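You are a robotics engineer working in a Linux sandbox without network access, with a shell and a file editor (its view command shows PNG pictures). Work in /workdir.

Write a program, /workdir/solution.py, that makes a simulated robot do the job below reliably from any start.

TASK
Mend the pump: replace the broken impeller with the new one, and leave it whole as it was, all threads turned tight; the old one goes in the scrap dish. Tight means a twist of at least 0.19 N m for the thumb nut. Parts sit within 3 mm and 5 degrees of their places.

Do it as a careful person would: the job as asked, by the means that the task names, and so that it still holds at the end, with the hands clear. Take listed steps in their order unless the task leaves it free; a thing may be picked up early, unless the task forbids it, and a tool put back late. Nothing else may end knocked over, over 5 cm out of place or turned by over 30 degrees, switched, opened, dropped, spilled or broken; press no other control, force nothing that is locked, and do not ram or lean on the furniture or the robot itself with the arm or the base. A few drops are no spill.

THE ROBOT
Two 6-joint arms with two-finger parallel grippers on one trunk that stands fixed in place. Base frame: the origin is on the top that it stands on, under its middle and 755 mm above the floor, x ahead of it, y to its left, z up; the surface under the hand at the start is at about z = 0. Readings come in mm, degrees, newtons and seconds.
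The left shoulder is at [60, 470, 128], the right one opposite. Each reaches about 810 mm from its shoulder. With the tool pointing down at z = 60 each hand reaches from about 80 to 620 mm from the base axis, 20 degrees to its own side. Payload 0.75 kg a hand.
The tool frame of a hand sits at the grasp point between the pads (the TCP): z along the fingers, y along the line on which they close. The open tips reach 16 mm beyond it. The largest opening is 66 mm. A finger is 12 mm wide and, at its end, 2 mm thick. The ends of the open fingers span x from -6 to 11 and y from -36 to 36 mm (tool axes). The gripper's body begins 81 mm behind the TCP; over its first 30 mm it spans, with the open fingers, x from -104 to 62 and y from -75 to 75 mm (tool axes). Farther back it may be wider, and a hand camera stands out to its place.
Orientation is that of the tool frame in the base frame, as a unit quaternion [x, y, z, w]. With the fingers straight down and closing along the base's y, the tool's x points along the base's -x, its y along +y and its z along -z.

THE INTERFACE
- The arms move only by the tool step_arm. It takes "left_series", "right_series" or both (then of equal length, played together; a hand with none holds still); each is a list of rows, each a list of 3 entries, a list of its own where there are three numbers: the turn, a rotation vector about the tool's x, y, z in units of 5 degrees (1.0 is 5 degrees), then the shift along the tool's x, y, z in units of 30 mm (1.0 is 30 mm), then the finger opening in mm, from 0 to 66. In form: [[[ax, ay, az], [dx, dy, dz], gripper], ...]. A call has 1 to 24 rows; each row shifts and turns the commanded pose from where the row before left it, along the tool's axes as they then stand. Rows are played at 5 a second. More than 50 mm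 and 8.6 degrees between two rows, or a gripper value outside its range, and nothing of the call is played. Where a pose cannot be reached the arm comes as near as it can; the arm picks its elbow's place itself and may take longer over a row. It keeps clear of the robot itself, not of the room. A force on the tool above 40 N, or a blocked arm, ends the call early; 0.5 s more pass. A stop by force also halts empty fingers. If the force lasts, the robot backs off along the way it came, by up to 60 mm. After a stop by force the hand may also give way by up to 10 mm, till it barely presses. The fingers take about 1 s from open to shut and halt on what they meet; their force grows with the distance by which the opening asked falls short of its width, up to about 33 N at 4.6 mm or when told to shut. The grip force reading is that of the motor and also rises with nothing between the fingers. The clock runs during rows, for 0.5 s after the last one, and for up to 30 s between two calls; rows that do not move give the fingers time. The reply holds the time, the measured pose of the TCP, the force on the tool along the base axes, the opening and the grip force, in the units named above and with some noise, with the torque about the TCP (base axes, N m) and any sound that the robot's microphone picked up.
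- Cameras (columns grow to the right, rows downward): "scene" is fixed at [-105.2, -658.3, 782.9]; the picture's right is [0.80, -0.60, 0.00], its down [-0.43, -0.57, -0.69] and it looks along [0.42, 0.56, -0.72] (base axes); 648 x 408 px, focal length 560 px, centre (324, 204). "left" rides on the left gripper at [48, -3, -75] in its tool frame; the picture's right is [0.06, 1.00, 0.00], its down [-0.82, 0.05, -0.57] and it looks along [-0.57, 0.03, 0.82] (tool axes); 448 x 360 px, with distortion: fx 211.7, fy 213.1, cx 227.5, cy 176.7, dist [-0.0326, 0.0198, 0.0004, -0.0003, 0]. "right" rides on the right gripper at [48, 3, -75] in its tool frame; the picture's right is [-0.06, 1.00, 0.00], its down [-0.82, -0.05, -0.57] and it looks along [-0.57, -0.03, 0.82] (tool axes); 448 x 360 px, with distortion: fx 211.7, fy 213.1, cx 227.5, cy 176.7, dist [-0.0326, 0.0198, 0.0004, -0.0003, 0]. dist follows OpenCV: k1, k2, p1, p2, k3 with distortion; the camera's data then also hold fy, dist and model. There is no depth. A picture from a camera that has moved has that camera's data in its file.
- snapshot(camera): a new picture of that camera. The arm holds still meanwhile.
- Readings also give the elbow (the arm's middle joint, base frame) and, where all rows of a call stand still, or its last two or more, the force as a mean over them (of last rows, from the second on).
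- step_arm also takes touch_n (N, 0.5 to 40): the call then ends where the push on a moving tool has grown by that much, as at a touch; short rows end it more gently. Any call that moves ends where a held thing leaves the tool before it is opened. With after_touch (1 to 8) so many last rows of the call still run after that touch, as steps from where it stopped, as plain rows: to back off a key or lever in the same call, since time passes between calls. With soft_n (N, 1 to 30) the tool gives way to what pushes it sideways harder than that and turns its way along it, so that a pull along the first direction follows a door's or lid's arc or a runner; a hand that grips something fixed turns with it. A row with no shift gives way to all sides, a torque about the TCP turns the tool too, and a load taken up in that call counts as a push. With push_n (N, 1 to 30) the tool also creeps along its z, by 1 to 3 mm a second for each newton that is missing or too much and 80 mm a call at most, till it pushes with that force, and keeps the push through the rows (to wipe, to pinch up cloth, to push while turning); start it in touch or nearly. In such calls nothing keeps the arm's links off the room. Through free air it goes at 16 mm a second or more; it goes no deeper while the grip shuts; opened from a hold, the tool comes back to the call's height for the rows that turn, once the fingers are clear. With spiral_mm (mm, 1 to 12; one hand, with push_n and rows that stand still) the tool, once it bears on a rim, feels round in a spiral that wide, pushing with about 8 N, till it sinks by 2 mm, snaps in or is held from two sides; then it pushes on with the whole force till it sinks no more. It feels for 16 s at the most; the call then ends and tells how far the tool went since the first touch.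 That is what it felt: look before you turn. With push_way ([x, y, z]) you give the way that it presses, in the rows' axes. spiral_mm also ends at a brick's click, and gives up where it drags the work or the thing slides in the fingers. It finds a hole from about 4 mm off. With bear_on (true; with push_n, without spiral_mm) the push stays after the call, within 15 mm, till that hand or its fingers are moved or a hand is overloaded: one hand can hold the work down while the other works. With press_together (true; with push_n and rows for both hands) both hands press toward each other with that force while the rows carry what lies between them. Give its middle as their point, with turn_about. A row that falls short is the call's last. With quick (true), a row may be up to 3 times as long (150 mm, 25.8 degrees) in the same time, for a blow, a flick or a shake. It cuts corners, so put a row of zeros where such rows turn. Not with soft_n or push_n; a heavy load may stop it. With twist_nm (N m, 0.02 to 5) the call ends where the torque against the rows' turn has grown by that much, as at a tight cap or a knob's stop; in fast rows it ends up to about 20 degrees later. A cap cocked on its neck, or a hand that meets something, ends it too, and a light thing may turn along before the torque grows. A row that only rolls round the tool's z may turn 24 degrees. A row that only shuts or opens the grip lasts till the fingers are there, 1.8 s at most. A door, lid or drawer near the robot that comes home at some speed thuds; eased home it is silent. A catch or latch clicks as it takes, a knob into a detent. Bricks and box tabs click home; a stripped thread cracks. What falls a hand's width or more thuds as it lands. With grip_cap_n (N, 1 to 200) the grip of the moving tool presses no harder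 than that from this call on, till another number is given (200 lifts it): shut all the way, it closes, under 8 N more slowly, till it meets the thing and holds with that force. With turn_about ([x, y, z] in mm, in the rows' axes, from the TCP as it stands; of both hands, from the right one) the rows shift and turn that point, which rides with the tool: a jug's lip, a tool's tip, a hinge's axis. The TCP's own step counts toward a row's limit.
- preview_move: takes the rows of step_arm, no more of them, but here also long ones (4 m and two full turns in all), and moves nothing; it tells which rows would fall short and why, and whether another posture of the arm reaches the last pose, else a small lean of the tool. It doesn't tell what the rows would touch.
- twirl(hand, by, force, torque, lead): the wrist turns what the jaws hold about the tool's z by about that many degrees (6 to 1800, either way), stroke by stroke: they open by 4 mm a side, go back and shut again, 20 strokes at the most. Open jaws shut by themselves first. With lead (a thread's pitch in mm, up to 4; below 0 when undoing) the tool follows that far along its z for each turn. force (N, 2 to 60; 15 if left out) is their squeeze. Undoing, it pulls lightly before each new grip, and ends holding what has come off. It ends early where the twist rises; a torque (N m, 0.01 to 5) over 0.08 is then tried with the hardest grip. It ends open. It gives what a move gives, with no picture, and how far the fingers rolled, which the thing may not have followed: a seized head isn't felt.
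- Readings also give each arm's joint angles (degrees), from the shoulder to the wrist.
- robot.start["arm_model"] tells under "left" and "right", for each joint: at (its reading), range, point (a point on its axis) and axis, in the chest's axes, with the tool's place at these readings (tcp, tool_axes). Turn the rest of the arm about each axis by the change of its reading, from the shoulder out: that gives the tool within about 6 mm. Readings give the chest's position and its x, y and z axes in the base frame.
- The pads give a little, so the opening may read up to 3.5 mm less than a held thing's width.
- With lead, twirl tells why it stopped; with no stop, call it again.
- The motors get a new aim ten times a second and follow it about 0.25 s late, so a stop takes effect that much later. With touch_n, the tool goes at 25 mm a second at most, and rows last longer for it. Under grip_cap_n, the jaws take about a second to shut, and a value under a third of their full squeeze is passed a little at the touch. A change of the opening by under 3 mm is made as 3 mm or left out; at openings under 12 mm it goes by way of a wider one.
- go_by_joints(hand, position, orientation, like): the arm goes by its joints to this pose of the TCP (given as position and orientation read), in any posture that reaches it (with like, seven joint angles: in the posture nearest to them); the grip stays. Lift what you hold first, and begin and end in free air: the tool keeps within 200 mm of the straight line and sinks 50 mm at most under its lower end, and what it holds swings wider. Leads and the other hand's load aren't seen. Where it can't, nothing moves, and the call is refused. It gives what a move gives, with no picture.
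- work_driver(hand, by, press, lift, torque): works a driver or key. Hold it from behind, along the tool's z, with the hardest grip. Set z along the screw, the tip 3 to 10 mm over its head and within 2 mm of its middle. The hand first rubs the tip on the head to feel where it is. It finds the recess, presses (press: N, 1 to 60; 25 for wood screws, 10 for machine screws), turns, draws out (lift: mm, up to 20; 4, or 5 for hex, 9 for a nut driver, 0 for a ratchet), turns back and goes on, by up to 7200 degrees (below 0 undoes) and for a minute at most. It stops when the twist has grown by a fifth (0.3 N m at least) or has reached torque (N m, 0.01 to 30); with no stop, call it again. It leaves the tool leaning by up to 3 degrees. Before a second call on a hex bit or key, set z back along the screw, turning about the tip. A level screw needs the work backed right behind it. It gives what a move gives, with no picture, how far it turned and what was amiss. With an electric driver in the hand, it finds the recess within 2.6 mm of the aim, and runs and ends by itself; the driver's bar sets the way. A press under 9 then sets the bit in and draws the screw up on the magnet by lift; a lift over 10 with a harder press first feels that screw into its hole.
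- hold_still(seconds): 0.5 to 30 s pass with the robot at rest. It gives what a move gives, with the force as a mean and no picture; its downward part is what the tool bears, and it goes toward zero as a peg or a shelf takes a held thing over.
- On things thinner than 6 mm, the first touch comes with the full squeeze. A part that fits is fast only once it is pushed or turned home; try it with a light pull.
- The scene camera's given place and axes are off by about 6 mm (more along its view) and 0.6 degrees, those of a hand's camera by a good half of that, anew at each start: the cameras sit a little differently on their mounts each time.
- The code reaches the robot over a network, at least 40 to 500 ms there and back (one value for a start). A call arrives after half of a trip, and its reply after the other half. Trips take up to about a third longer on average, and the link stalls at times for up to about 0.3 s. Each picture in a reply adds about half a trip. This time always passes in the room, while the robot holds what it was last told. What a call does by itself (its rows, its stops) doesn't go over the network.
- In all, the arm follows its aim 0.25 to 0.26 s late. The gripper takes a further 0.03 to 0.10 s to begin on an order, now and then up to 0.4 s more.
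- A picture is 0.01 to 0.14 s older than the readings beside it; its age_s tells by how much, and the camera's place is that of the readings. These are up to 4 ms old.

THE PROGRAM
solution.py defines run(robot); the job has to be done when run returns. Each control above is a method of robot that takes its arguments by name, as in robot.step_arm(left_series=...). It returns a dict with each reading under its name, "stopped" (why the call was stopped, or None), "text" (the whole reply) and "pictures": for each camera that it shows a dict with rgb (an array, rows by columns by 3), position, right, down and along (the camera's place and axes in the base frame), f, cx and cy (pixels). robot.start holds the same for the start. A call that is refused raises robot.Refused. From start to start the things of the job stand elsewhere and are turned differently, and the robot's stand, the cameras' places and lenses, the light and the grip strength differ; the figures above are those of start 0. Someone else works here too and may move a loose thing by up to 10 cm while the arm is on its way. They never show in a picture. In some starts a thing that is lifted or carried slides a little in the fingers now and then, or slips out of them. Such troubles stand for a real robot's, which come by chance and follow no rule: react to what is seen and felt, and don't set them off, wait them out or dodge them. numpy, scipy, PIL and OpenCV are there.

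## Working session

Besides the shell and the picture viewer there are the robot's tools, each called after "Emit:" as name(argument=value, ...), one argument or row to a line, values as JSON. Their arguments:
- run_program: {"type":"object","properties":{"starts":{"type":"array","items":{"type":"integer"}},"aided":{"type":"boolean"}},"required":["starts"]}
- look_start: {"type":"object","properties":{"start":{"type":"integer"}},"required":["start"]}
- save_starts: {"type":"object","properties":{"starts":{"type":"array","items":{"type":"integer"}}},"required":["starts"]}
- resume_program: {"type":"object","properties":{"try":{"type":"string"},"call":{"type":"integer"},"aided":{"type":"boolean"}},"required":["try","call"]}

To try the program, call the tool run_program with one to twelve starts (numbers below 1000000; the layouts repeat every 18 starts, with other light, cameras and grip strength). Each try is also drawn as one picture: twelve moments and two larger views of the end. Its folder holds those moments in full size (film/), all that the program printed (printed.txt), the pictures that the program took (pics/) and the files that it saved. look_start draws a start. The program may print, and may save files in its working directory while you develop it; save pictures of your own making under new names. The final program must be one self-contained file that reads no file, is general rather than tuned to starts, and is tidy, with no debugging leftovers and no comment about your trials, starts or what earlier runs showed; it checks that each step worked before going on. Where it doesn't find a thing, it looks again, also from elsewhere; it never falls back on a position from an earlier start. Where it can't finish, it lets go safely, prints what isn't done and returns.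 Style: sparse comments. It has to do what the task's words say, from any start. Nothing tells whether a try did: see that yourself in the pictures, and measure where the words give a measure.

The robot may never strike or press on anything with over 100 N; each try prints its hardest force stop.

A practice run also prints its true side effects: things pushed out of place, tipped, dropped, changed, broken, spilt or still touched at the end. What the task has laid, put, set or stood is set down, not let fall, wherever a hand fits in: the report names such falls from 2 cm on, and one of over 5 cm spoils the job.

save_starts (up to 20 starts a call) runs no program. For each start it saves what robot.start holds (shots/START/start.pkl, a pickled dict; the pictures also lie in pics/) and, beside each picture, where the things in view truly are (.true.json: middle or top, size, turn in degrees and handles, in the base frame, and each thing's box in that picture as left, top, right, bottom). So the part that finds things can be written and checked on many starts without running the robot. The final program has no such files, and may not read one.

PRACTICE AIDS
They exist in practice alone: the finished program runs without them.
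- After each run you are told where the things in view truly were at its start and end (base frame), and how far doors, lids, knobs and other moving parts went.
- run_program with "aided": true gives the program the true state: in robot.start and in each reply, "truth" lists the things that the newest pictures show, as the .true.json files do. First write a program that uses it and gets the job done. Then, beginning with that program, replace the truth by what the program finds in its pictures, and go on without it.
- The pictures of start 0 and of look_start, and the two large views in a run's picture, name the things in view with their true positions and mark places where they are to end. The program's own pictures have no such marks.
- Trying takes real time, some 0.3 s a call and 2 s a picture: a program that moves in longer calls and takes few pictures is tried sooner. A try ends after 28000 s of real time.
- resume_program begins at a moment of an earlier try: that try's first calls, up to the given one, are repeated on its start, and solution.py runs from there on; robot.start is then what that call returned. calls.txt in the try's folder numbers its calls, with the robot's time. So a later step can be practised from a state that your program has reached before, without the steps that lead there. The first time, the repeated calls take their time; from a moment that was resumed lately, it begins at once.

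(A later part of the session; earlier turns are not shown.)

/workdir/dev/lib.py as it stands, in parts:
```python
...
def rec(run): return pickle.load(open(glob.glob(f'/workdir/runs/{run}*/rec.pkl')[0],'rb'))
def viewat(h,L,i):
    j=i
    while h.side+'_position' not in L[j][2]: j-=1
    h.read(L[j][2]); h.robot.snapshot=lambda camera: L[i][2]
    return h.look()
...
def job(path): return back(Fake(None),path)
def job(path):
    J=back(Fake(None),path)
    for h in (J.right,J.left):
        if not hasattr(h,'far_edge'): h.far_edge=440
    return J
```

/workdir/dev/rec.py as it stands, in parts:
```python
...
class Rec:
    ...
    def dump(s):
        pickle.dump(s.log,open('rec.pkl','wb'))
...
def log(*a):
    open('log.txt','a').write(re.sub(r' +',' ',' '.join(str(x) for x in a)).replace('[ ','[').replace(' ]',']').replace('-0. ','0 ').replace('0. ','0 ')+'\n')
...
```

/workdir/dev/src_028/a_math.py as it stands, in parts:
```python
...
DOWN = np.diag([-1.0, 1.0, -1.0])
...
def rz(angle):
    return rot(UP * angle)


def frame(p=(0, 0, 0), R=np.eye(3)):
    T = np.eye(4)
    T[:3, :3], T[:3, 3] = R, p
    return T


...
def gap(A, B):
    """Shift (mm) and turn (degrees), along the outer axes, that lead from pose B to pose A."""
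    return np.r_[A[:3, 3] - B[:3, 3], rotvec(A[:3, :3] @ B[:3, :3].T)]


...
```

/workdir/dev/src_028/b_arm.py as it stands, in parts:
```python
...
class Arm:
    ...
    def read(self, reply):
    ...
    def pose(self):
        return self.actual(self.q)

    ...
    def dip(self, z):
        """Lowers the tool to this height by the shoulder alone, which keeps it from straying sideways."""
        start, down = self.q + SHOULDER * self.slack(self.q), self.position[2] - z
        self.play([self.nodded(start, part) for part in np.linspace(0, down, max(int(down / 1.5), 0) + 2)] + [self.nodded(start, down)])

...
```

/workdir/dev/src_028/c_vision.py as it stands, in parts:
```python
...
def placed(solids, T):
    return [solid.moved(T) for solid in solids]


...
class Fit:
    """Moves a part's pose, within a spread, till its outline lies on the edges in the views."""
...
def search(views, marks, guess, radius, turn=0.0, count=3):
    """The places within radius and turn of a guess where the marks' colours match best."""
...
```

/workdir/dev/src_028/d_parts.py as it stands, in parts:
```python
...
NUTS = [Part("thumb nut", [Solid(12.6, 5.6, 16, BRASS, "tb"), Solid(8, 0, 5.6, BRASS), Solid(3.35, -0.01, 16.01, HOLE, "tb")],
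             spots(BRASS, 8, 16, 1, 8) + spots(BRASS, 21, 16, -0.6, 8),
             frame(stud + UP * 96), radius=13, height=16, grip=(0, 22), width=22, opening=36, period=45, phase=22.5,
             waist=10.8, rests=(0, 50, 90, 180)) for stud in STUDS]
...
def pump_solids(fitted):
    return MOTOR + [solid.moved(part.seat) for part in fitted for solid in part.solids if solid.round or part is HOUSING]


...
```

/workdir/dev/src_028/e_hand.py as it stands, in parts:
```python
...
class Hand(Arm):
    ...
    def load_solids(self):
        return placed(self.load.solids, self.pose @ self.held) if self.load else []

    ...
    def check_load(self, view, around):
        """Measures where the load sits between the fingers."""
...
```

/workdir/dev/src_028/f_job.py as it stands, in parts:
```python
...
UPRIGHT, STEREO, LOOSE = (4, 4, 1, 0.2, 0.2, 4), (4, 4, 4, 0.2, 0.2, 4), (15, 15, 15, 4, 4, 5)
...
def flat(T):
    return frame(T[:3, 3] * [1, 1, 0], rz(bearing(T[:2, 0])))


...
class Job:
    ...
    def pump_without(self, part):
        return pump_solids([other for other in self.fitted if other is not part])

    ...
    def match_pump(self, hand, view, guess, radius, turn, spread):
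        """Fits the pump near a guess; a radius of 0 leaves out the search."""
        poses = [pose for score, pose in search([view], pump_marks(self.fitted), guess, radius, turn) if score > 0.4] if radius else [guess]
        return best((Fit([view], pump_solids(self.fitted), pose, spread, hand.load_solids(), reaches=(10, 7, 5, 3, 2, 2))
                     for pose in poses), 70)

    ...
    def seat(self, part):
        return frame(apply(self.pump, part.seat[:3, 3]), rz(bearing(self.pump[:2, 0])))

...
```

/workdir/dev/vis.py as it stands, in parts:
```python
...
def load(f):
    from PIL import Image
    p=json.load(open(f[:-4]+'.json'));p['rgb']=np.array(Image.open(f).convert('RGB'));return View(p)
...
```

View /workdir/runs/028_start208/film.png

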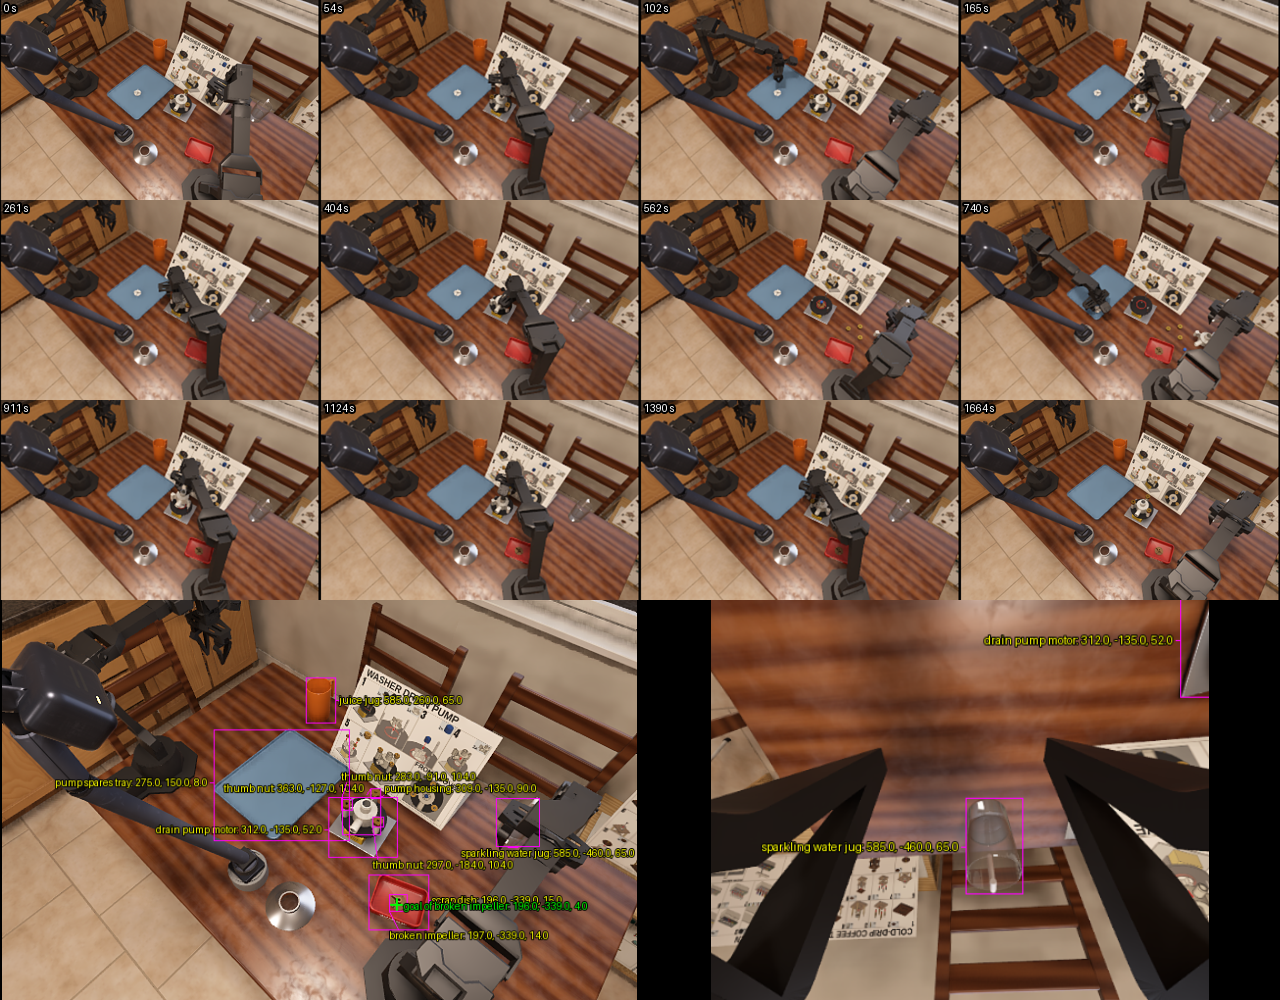

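```bash
cd /workdir; python3 - <<'E'
import glob,re,pickle,numpy as np
np.set_printoptions(precision=0,suppress=True,linewidth=200)
for f in sorted(glob.glob('runs/028_*/log.txt')):
    k=-1; D={}
    for l in open(f):
        m=re.match(r'=== CHECKPOINT (\d+)',l)
        if m: k=int(m[1])
        m=re.search(r' r (pump|follow) \d+ [\d.]+ \[(.*?)\]',l)
        if m: D[k]=D.get(k,0)+np.array(m[2].split()[:2],float)
    L=pickle.load(open(f.replace('log.txt','rec.pkl'),'rb'))
    heard={}
    for n,kw,r in L:
        t=r.get('text','').partition('heard:')[2].split('\n')[0].strip()
        if t: heard[t[:14]]=heard.get(t[:14],0)+1
    print(f[9:17],' '.join(f'{k}:{d}' for k,d in D.items() if np.abs(d).max()>2.5),heard)
E
awk '/CHECKPOINT 13/,/CHECKPOINT 15/' runs/028_start208/log.txt | grep -v "in hand\|recogn\|found\|over seat" | cut -c1-110 | head -50
```

```text
start200 12:[ 3. -3.] 13:[-3. -1.] 14:[-1. -3.] {'pop': 1, 'snap': 1}
start201 14:[-3. -2.] {'pop': 1, 'snap': 1}
start202 13:[-3.  1.] 14:[-4. -2.] {'pop': 1, 'snap': 1}
start203 13:[-4. -1.] 14:[-5. -6.] {'pop': 1, 'snap': 1}
start204 12:[4. 4.] 13:[-6. -3.] 14:[ 4. -5.] {'pop': 1, 'snap': 1}
start205 12:[ 2. -7.] 13:[-6. -2.] 14:[-2. -9.] {'pop': 1, 'snap': 1}
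start206 3:[-6.  0.] 12:[  1. -12.] 13:[-6.  1.] 14:[-9. -4.] {'pop': 1, 'snap': 1}
start207 13:[-8. -8.] 14:[-5. -9.] {'pop': 1, 'snap': 1}
start208 2:[ 0. -6.] 3:[-8. -5.] 4:[-3. -3.] 12:[ 3. -7.] 13:[-13.  -5.] 14:[-8. -9.] {'pop': 1, 'snap': 1}
start209 12:[6. 3.] 13:[-5. -2.] 14:[ 2. -3.] {'pop': 1, 'snap': 1}
start210 12:[ 2. -3.] 13:[-4. -7.] 14:[ 3. -8.] {'pop': 1, 'snap': 1}
start211 2:[-0. -3.] 3:[-6. -0.] 12:[ 1. -6.] 13:[-2. -4.] 14:[ -2. -10.] {'pop': 1, 'snap': 1}
=== CHECKPOINT 13 call 644 time 1144.0 turn a thumb nut tight
662 1181 r pump 295 0.93 [0.27 -0.08 -0.29 0.11 0.1 0.07] |Fz -4 Tz -0.03 w 22.1
671 1194 r dipped thumb nut [0 0.] [-0.7 0.95 0.29 0.06 0.25] |Fz 6 Tz 0.02 w 22.1
675 1201 r parted thumb nut 198 0.91 4.42 0.76 |Fz -8 Tz 0.02 w 22.1
675 1201 r started 0.08 False |Fz -8 Tz 0.02 w 22.1
679 1209 r pump 296 0.87 [-0.86 -1.15 -0.05 -0.02 -0.03 -0.19] |Fz 2 Tz -0.02 w 22.1
679 1209 r park thumb nut [345. -310 0.] |Fz 2 Tz -0.02 w 22.1
686 1229 r sunk 3 [2.28 1.26 0.49 0.28 -0.28 -0.21] |Fz 23 Tz -0.03 w 22.1
689 1233 r TROUBLE the thumb nut doesn't go on |Fz -11 Tz 0.01 w 36.2
710 1272 r pump 284 0.89 [0.26 -0.06 0.15 0.03 0.05 -0.] |Fz -6 Tz -0.01 w 22.1
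715 1281 r dipped thumb nut [0 0.] [-0.21 0.97 -1.34 0.16 0.23] |Fz 7 Tz 0.02 w 22.1
719 1288 r parted thumb nut 186 0.89 0.2 0.45 |Fz -18 Tz 0.02 w 22.1
719 1288 r started -2.17 True |Fz -18 Tz 0.02 w 22.1
726 1304 r pump 379 0.81 [-0.95 -1.4 0.19 -0.01 -0.11 0.17] |Fz -4 Tz -0.05 w 65.9
734 1317 r follow 217 0.91 [-0.8 -0.19 0.04] [0.55 0.48 26.4] |Fz -4 Tz -0.01 w 34.0
741 1330 r follow 213 0.9 [-1.3 -0.16 0.04] [0.85 0.17 25.71] |Fz -6 Tz 0.03 w 34.0
748 1342 r follow 209 0.88 [-2.73 -0.17 -0.08] [1.14 0.04 27.44] |Fz -5 Tz -0.04 w 34.0
756 1356 r follow 208 0.84 [-3.57 0.25 0.17] [0.97 -0.27 25.97] |Fz -4 Tz 0.02 w 34.0
764 1376 r follow 208 0.89 [-1.73 -0.92 -0.07] [1.1 0.62 24.45] |Fz -5 Tz -0.03 w 34.0
770 1393 r STOP stopped in row 10 (right hand): the torque grew by the amount asked; the commanded pose is |Fz
770 1393 r down 0.35 107.83 [0.02 0.04 0.03 0.1 0.1] |Fz 0 Tz -0.29 w 22.1
773 1396 r twists 0.32 [0.31 0.33 0.44] |Fz 2 Tz 0.44 w 22.1
779 1402 r pump 425 0.83 [-1.79 -0.86 -0.44 -0.01 0.19 0.35] |Fz 5 Tz -0.1 w 65.9
=== CHECKPOINT 14 call 779 time 1402.2 turn a thumb nut tight
798 1440 r pump 317 0.94 [-0.19 -0.35 0.05 0.08 0.1 0.15] |Fz -6 Tz -0.03 w 22.1
805 1451 r dipped thumb nut [0 0.] [0.41 0.41 0.2 -0.18 0.02] |Fz 9 Tz -0.02 w 22.1
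806 1452 r STOP stopped in row 2 (right hand): the force on the tool passed its limit at 40 N (the reading |Fz
809 1454 r parted thumb nut 263 0.86 4.97 0.11 |Fz -10 Tz 0.02 w 22.1
809 1454 r started -1.05 False |Fz -10 Tz 0.02 w 22.1
814 1461 r pump 312 0.94 [0.11 -0.79 0.13 -0.01 0 -0.74] |Fz -6 Tz 0.05 w 22.1
822 1473 r dipped thumb nut [1.2 0.] [0.3 0.22 0.18 -0.25 0.23] |Fz 10 Tz -0.03 w 22.1
826 1480 r parted thumb nut 202 0.86 -0.14 0.97 |Fz -19 Tz 0.06 w 22.1
826 1480 r started -2.23 True |Fz -19 Tz 0.06 w 22.1
833 1496 r pump 438 0.87 [-2.03 -3.37 -0.04 0.2 -0.05 0.58] |Fz -4 Tz -0.07 w 65.9
844 1514 r follow 201 0.89 [-1.42 -1.25 0.73] [1.3 0.29 24.85] |Fz 1 Tz 0.0 w 34.0
854 1532 r follow 201 0.88 [-1.2 -0.95 -0.15] [1.1 1.37 24.67] |Fz 0 Tz -0.03 w 34.0
862 1545 r follow 199 0.88 [-1.3 -0.84 -0.] [1.45 0.73 24.34] |Fz 1 Tz -0.04 w 34.0
872 1561 r follow 201 0.87 [-0.82 -0.57 0.04] [1.51 1.54 23.47] |Fz 2 Tz 0.0 w 34.0
881 1576 r follow 208 0.9 [-0.23 -0.25 -0.16] [1.41 1.07 22.17] |Fz 1 Tz -0.02 w 34.0
892 1602 r follow 206 0.9 [-0.42 -0.11 0.31] [1.24 1.68 20.89] |Fz 2 Tz 0.0 w 34.0
899 1615 r STOP stopped in row 6 (right hand): the torque grew by the amount asked; the commanded pose is |Fz 
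899 1615 r down 0.0 -105.4 [0.09 0.04 0.01 0.04 0.02 0.07] |Fz 1 Tz -0.25 w 22.1
902 1618 r twists 0.32 [0.24 0.38 0.37] |Fz -0 Tz 0.38 w 22.1
908 1624 r pump 428 0.93 [-0.13 -0.21 -0.63 0.26 -0.08 -0.32] |Fz -6 Tz -0.01 w 65.9
=== CHECKPOINT 15 call 908 time 1623.9 check the work
```

```bash
cd /workdir; for s in 204 210; do grep -E "dipped thumb|started|in hand thumb" runs/028_start$s/log.txt | awk '$1>520' | sed -E 's/\|Fz ([-0-9]+).*/F\1/; s/^[0-9]+ [0-9]+ r //; s/thumb nut //; s/(in hand [0-9]+ [0-9.]+ \[[^]]*\]) [0-9]+ ([0-9.]+) .*/\1 \2/; s/ -?0 -?0 -?0\.\]/]/' | paste - - - | cut -c1-170; echo; done; grep -E "dish|broken" runs/028_start200/log.txt | cut -c1-130
```

```text
in hand 55 0.86 [0 0 -0.2] 0.85	dipped [1.2 0.] [0.08 0.19 -0.08 -0.23 0.2] F1	started -0.09 False F-8
in hand 51 0.79 [0 0 -0.1] 0.8	dipped [-1.2 0.] [-0.14 0.32 0.27 -0.12 0.23] F3	started 0.29 False F-7
in hand 57 0.89 [0 0 -0.1] 0.85	dipped [0.6 1.04] [0.46 0.51 0.35 -0.56 0.11] F1	started 0.25 False F-8
in hand 55 0.86 [0 0 -0.1] 0.86	dipped [-0.6 -1.04] [-0.68 0.54 0.02 -0.64 0.34] F1	started 0.32 False F-2
in hand 52 0.82 [0 0 -0.1] 0.84	dipped [-0.6 1.04] [0.3 0.5 0.38 -0.79 0.44] F1	started 0.48 False F-8
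in hand 54 0.86 [0 0 -0.1] 0.86	dipped [0.6 -1.04] [-0.85 1.27 -1.43 -0.58 0.18] F5	started -2.44 True F-17
in hand 26 0.43 [0 0 -2.4 -0.1 0.2 -0.] 0.79	dipped [0 0.] [0.78 1.27 0.44 0.01 0.03] F4	started 0.26 False F-8
in hand 54 0.86 [0 -0.1 -0.3] 0.87	dipped [1.2 0.] [0.7 0.42 0.2 0.03 -0.35] F5	started 0.09 False F-7
in hand 54 0.86 [0 0 0.4] 0.88	dipped [-1.2 0.] [0.55 -0.35 0.36 -0.15 -0.21] F10	started 0.08 False F-8
in hand 50 0.89 [0 0.1 2.9] 0.91	dipped [0.6 1.04] [0.02 0.85 0.98 0.15 -0.33] F9	started -1.83 True F-14
in hand 36 0.56 [0.1 -0.2 -2.1 -0.1 0.1 -0.] 0.88	dipped [0 0.] [0.38 0.14 -0.31 -0.26 0.24] F6	started -0.59 False F-9
in hand 58 0.88 [0 0 -0.3] 0.86	dipped [1.2 0.] [0.87 0.58 -0.11 -0.22 0.11] F7	started -0.3 False F-4
in hand 59 0.89 [0 -0.1 -0.2] 0.88	dipped [-1.2 0.] [0.61 0.89 -0.08 0.01 -0.3] F8	started -0.66 False F-8
in hand 58 0.88 [0 0 -0.2] 0.88	dipped [0.6 1.04] [0.37 0.39 -0.2 -0.45 0.07] F7	started -0.38 False F-8
in hand 57 0.86 [0 0 -0.2] 0.89	dipped [-0.6 -1.04] [0.49 1. 0.08 -0.4 0.31] F8	started -0.18 False F-9
in hand 55 0.83 [0 0 -0.2] 0.83	dipped [-0.6 1.04] [0.43 1.01 -0.33 -0.59 0.12] F7	started -0.61 False F-8
in hand 55 0.84 [0 0 -0.1] 0.83	dipped [0.6 -1.04] [-0.06 0.38 -1.48 -1.15 0.43] F6	started -2.98 True F-19

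in hand 40 0.55 [0.3 -0.8 -0.6 -0.1 0.2 -0.] 0.88	dipped [0 0.] [0.42 0.45 -0.65 -0.17 0.04] F5	started -2.87 False F-8
in hand 41 0.55 [0.1 -0.2 0.8 0 -0.1 -0.] 0.75	dipped [1.2 0.] [-0.99 0.89 -1.14 -0.15 0.25] F2	started -2.62 True F-18
in hand 38 0.5 [0.3 -0.8 -1.5 -0.1 0.2 -0.] 0.77	dipped [0 0.] [0.45 0.07 -0.55 -0.51 0.39] F9	started -2.0 False F-8
in hand 40 0.56 [-0.2 0.2 -1.2 -0.1 0.2 -0.] 0.92	dipped [1.2 0.] [1.23 0.45 -0.81 -0.25 0.05] F10	started -1.44 False F-8
in hand 59 0.82 [0 0 -0.6] 0.83	dipped [-1.2 0.] [0.54 0.4 -0.29 0.43 0.17] F7	started -0.49 False F-7
in hand 61 0.84 [0 0 -0.1] 0.84	dipped [0.6 1.04] [0.89 0.16 -0.43 0.28 -0.1] F4	started -0.58 False F-9
in hand 59 0.81 [0 0 0] 0.82	dipped [-0.6 -1.04] [0.82 -0.06 -0.57 0.02 -0.03] F11	started -0.81 False F-9
in hand 63 0.88 [0.1 0 1.7 0 0.1 -0.] 0.93	dipped [-0.6 1.04] [1.28 0.76 -0.74 0.12 0.05] F4	started -1.65 False F-9
in hand 59 0.81 [0 0 -0.8 0 0.1 -0.] 0.81	dipped [0.6 -1.04] [1.23 0.38 -0.56 0.32 -0.17] F10	started -0.81 False F-9
in hand 61 0.84 [0 0 -0.1] 0.83	dipped [0 0.] [0.9 0 -0.72 0.05 0.29] F7	started -0.58 False F-9
in hand 30 0.4 [0 0.1 0.7 0 -0.1 -0.] 0.41	in hand 34 0.45 [0.3 -0.8 -2.2 -0.1 0.2 -0.] 0.75	dipped [0 0.] [0.54 0.07 -0.21 -0.09 0.12] F9
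started -3.09 True F-16	in hand 34 0.46 [0.4 -1. -2.1 -0.1 0.1 -0.] 0.78	dipped [0 0.] [0.26 0.28 -0.22 -0.24 0.33] F6
started -0.16 False F-7	in hand 57 0.77 [0 0 0] 0.78	dipped [1.2 0.] [-0.26 0.02 -0.82 -0.11 0.23] F5
started -2.67 True F-21		

=== CHECKPOINT 7 call 354 time 593.0 put the broken impeller in the scrap dish
361 604 r dish [-1.37 1.36] |Fz 1 Tz -0.03 w 66.0
363 608 r over seat broken impeller 46 0.81 0.4 |Fz -5 Tz 0.02 w 66.0
369 616 r take broken impeller [2.33 -0.06 22.43] |Fz 4 Tz 0.0 w 15.8
371 618 r parted broken impeller 204 0.94 34.39 0.21 |Fz -8 Tz 0.0 w 15.6
373 622 r in hand broken impeller 56 0.96 [0.2 -0.8 0 0 0 -0.5] 56 0.97 [0.2 -0.8 0.2 0 -0.2 -0.3] |Fz 1 Tz -0.05 w 15.4
385 642 r dish [1.37 -1.36] |Fz 3 Tz 0.02 w 66.0
390 654 r recognised broken impeller 0.83 [-8. -30.] 109:0/-13 17:180/-153 4:129/-75 at [240.5 -387.7 3.] |Fz -8 Tz 0.01 w 66.0
390 654 r found broken impeller 133 0.81 [-0.17 0.37 0.6 1.42] [240.33 -387.34 3.61] |Fz -8 Tz 0.01 w 66.0
807 1370 r dish [-2.5 2.5] |Fz -5 Tz -0.02 w 66.0
812 1381 r recognised broken impeller 0.89 [-2. 0.] 129:0/-12 10:180/-112 4:129/45 at [240.3 -387.3 3.6] |Fz -2 Tz -0.03 w 66.0
812 1381 r found broken impeller 138 0.85 [-0.38 0.05 0.05 -0.15] [239.95 -387.29 3.67] |Fz -2 Tz -0.03 w 66.0
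```

```bash
cd /workdir/dev; cat > t56.py <<'E'
from lib import *
import re
np.set_printoptions(precision=1)
out=[]
for run in sys.argv[1:]:
    L=rec(run); lines=open(f'/workdir/runs/{run}/log.txt').read().split('\n'); k=None
    for l in lines:
        m=re.match(r'=== CHECKPOINT (\d+)',l)
        if m:
            k=int(m[1])
            if 12<=k<=14: J=job(f'{run}/{k}'); h=J.right; nut=NUTS[k-12]; fresh=True
            continue
        if not k or not 12<=k<=14 or not l[:1].isdigit(): continue
        i=int(l.split()[0])
        if ' found ' in l: fresh=True
        if ' r pump ' in l:
            v=viewat(h,L,i)
            if h.width>30: continue
            if fresh: h.load,h.held,fresh=nut,frame((0,0,22),DOWN@rz(22.5)),False
            f=J.match_pump(h,v,flat(J.pump),30,5,UPRIGHT)
            if f: J.pump=f.pose
            h.check_load(v,placed(pump_solids(J.fitted),J.pump))
        if 'dipped' in l:
            h.read(L[i][2]); R=rz(h.heading); a=R.T@gap(h.pose@h.held,J.seat(nut))[:3]; dip=h.pose
        if 'parted' in l:
            v=viewat(h,L,i)
            f=Fit([v],J.pump_without(nut),J.pump,(3,3,3,1,1,2),h.load_solids(),reaches=(10,7,5,3,2,2))
            b=R.T@gap(h.pose@h.held,f.pose@nut.seat)[:3]; c=R.T@gap(dip@h.held,f.pose@nut.seat)[:3]
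        if 'started' in l:
            ok='True' in l; out.append((run[-3:],k,ok,a,b,c)); print(run[-3:],k,'T' if ok else 'f','aimed',a,'then',b[:2] if ok else c[:2])
pickle.dump(out,open('t56_'+sys.argv[1][-3:]+'.pkl','wb'))
E
(python3 t56.py 028_start20{0,1,2,3,4,5} > o1.txt &  python3 t56.py 028_start20{6,7,8,9} 028_start21{0,1} > o2.txt; wait); cat o1.txt o2.txt | sed 's/aimed //; s/  */ /g; s/\[ /[/g' | paste - - | column -t -s$'\t'
```

```text
bash: column: command not found
```

```bash
cd /workdir/dev; ls; wc -l src/*.py; cat mk.sh; echo; head -50 o1.txt; echo; head -50 o2.txt
```

```text
ba.py
base.py
common.py
e1.py
e10.py
e11.py
e2.py
e3.py
e4.py
e5.py
e6.py
e7.py
e8.py
e9.py
ed.py
exp1.py
exp10.py
exp11.py
exp12.py
exp13.py
exp14.py
exp2.py
exp3.py
exp4.py
exp5.py
exp6.py
exp7.py
exp8.py
exp9.py
fallen.py
geo.py
kin.py
lib.py
main1.py
main2.py
main3.py
mk.sh
mont.py
o1.txt
o2.txt
rec.py
sm.sh
src
src_016
src_018
src_028
src_e10
src_e3
src_e4
src_e7
t1.py
t10.py
t11.py
t12.py
t13.py
t14.pkl
t14.py
t15.py
t16.py
t17.py
t18.py
t19.py
t2.py
t20.py
t21.py
t22.py
t23.py
t24.py
t25.py
t26.py
t27.py
t28.py
t29.py
t3.pkl
t3.py
t30.py
t31.py
t32.py
t33.py
t34.py
t35.py
t36.py
t37.py
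t4.py
t40.py
t41.py
t42.py
t43.py
t44.py
t45.py
t46.py
t47.py
t48.py
t49.py
t5.pkl
t5.py
t50.py
t51.py
t52.py
t53.py
t54.py
t55.py
t56.py
t56_200.pkl
t56_206.pkl
t6.py
t7.py
t8.py
t9.py
vis.py
   82 src/a_math.py
  234 src/b_arm.py
  301 src/c_vision.py
  155 src/d_parts.py
  192 src/e_hand.py
  863 src/f_job.py
   23 src/g_run.py
 1850 total
#!/bin/bash
# mk.sh [upto] [run/checkpoint]
cd /workdir/dev; (cat src/[a-y]_*.py rec.py; echo "UPTO=${1:-99}; FROM='$2'"; cat ${MAIN:-main1.py}) > ../solution.py; python3 -m py_compile ../solution.py

200 12 T aimed [ 0.6 -1.5  6.7] then [ 1.9 -0. ]
200 13 T aimed [-0.9 -1.4  7.5] then [ 0.9 -1. ]
200 14 T aimed [ 0.8 -1.3  6. ] then [ 1.2 -1.4]
201 12 T aimed [-0.2  1.1  5.6] then [0.4 0.9]
201 13 T aimed [-0.8  0.6  6.7] then [-0.2  0.5]
201 14 T aimed [-0.1  0.6  5.3] then [-0.4  0.7]
202 12 T aimed [-1.5  0.1  9.1] then [0.1 0.8]
202 13 T aimed [-0.6  0.3  7.9] then [-0.2  1.2]
202 14 f aimed [-1.3 -0.9  8. ] then [-1.7 -1.4]
202 14 T aimed [ 0.  -0.8  8.1] then [-0.8  0.5]
203 12 T aimed [-0.9  0.7  6.8] then [-0.8  1. ]
203 13 T aimed [-0.5  0.8  5.5] then [-0.5  1.3]
203 14 T aimed [-0.4  0.7  4.2] then [-0.9  1.2]
204 12 f aimed [-0.7 -0.8  7.7] then [-0.1 -0.8]
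204 12 f aimed [ 0.9 -0.1  7.1] then [1.4 0.1]
204 12 f aimed [-1.4 -0.4  7.4] then [-1.  0.]
204 12 f aimed [-0.1  1.   7.4] then [0.7 1.5]
204 12 f aimed [-0.3 -1.7  7.1] then [ 0.3 -1.2]
204 12 f aimed [-1.   1.   7.5] then [-0.1  1. ]
204 12 T aimed [ 0.5 -2.4  5.7] then [ 3.1 -0.4]
204 13 f aimed [-1.4 -0.5  7.5] then [-1.6 -0.4]
204 13 f aimed [0.3 0.2 7.2] then [0.8 0.6]
204 13 f aimed [-1.3  0.7  7.3] then [-1.1  0.6]
204 13 T aimed [-0.2  0.5  8. ] then [4.1 0.5]
204 14 f aimed [0.2 0.4 6.7] then [0.3 0.7]
204 14 f aimed [0.7 0.2 6.9] then [1.2 0.7]
204 14 f aimed [-1.8 -0.1  6.9] then [-1.2  0.1]
204 14 f aimed [0.6 1.2 6.9] then [1.  1.3]
204 14 f aimed [-1.  -1.3  7.2] then [-0.5 -0.9]
204 14 f aimed [-0.9  0.8  6.7] then [-0.4  1.2]
204 14 T aimed [ 1.2 -0.9  5.6] then [ 2.4 -0.2]
205 12 f aimed [-1.3 -0.3  7.8] then [-1.4 -0.3]
205 12 T aimed [0.7 0.2 8. ] then [ 2.4 -1.9]
205 13 f aimed [-1.9 -0.2  8.3] then [-2.  0.]
205 13 T aimed [-0.4 -2.7  8. ] then [ 0.1 -1.7]
205 14 f aimed [-0.8 -0.3  8.1] then [-1.2 -0.3]
205 14 T aimed [ 0.9 -0.3  6.8] then [ 0.6 -2. ]

206 12 T aimed [-0.1  0.8  6.3] then [-0.3  0.3]
206 13 f aimed [0.8 0.1 5.7] then [1.2 0.1]
206 13 f aimed [ 1.1 -0.6  5.4] then [ 1.5 -0.8]
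206 13 T aimed [-2.4  1.5  4.9] then [-0.9  1.4]
206 14 T aimed [-0.7  1.   4.5] then [-1.6  0.8]
207 12 T aimed [0.2 0.3 5.7] then [1.1 0.1]
207 13 f aimed [ 0.7 -1.1  6.1] then [-0.5 -0.9]
207 13 T aimed [0.9 0.3 6.8] then [-0.4 -0.3]
207 14 T aimed [0.3 0.1 6.4] then [ 0.1 -0.9]
208 12 f aimed [-0.6  0.1  7.8] then [-0.  -1.5]
208 12 T aimed [1.2 0.6 8. ] then [-0.3 -1.3]
208 13 f aimed [-0.5 -1.2  7.9] then [-1.9 -0.7]
208 13 T aimed [-0.5 -0.7  6.3] then [-0.6  0.1]
208 14 f aimed [-0.4  0.1  7.2] then [-1.7 -0. ]
208 14 T aimed [1.1 0.2 7.2] then [-1.8 -2.1]
209 12 T aimed [-0.4  0.3  7.4] then [0.7 0.4]
209 13 f aimed [-1.  -0.2  8.2] then [-1.2 -0.4]
209 13 T aimed [0.8 0.5 7.1] then [0.9 0.6]
209 14 T aimed [-0.5  0.8  7. ] then [ 0.6 -0.1]
210 12 f aimed [-0.9 -0.1  6.5] then [0.9 2.1]
210 12 T aimed [ 6.2 -1.7 -1.1] then [6.9 0.6]
210 13 f aimed [-0.6  0.1  7.4] then [-1.5 -1.6]
210 13 f aimed [0.1 0.3 6.2] then [-0.2  0. ]
210 13 f aimed [-1.9 -0.4  6.7] then [-2.3 -0.5]
210 13 f aimed [-0.3  1.2  6.6] then [-0.7  1. ]
210 13 f aimed [-1.2 -0.7  6.5] then [-1.4 -0.8]
210 13 f aimed [-2.1  1.   6.3] then [-2.3  0.9]
210 13 f aimed [-0.7 -0.9  6.4] then [-1.3 -1.4]
210 13 f aimed [-0.5  0.2  6.3] then [-1.2 -0.1]
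210 13 T aimed [-0.7  0.1  7.6] then [ 1.6 -1.8]
210 14 f aimed [-0.7 -0.4  7.7] then [-1.  -0.1]
210 14 T aimed [ 1.1 -0.6  7.1] then [ 0.9 -3. ]
211 12 f aimed [-1.   0.2  8. ] then [-0.6  0.6]
211 12 T aimed [ 0.3 -0.5  7.1] then [ 1.  -2.1]
211 13 T aimed [ 0.3 -0.7  6.8] then [ 0.9 -1.5]
211 14 T aimed [ 0.3 -1.7  5.3] then [ 0.5 -2. ]
```

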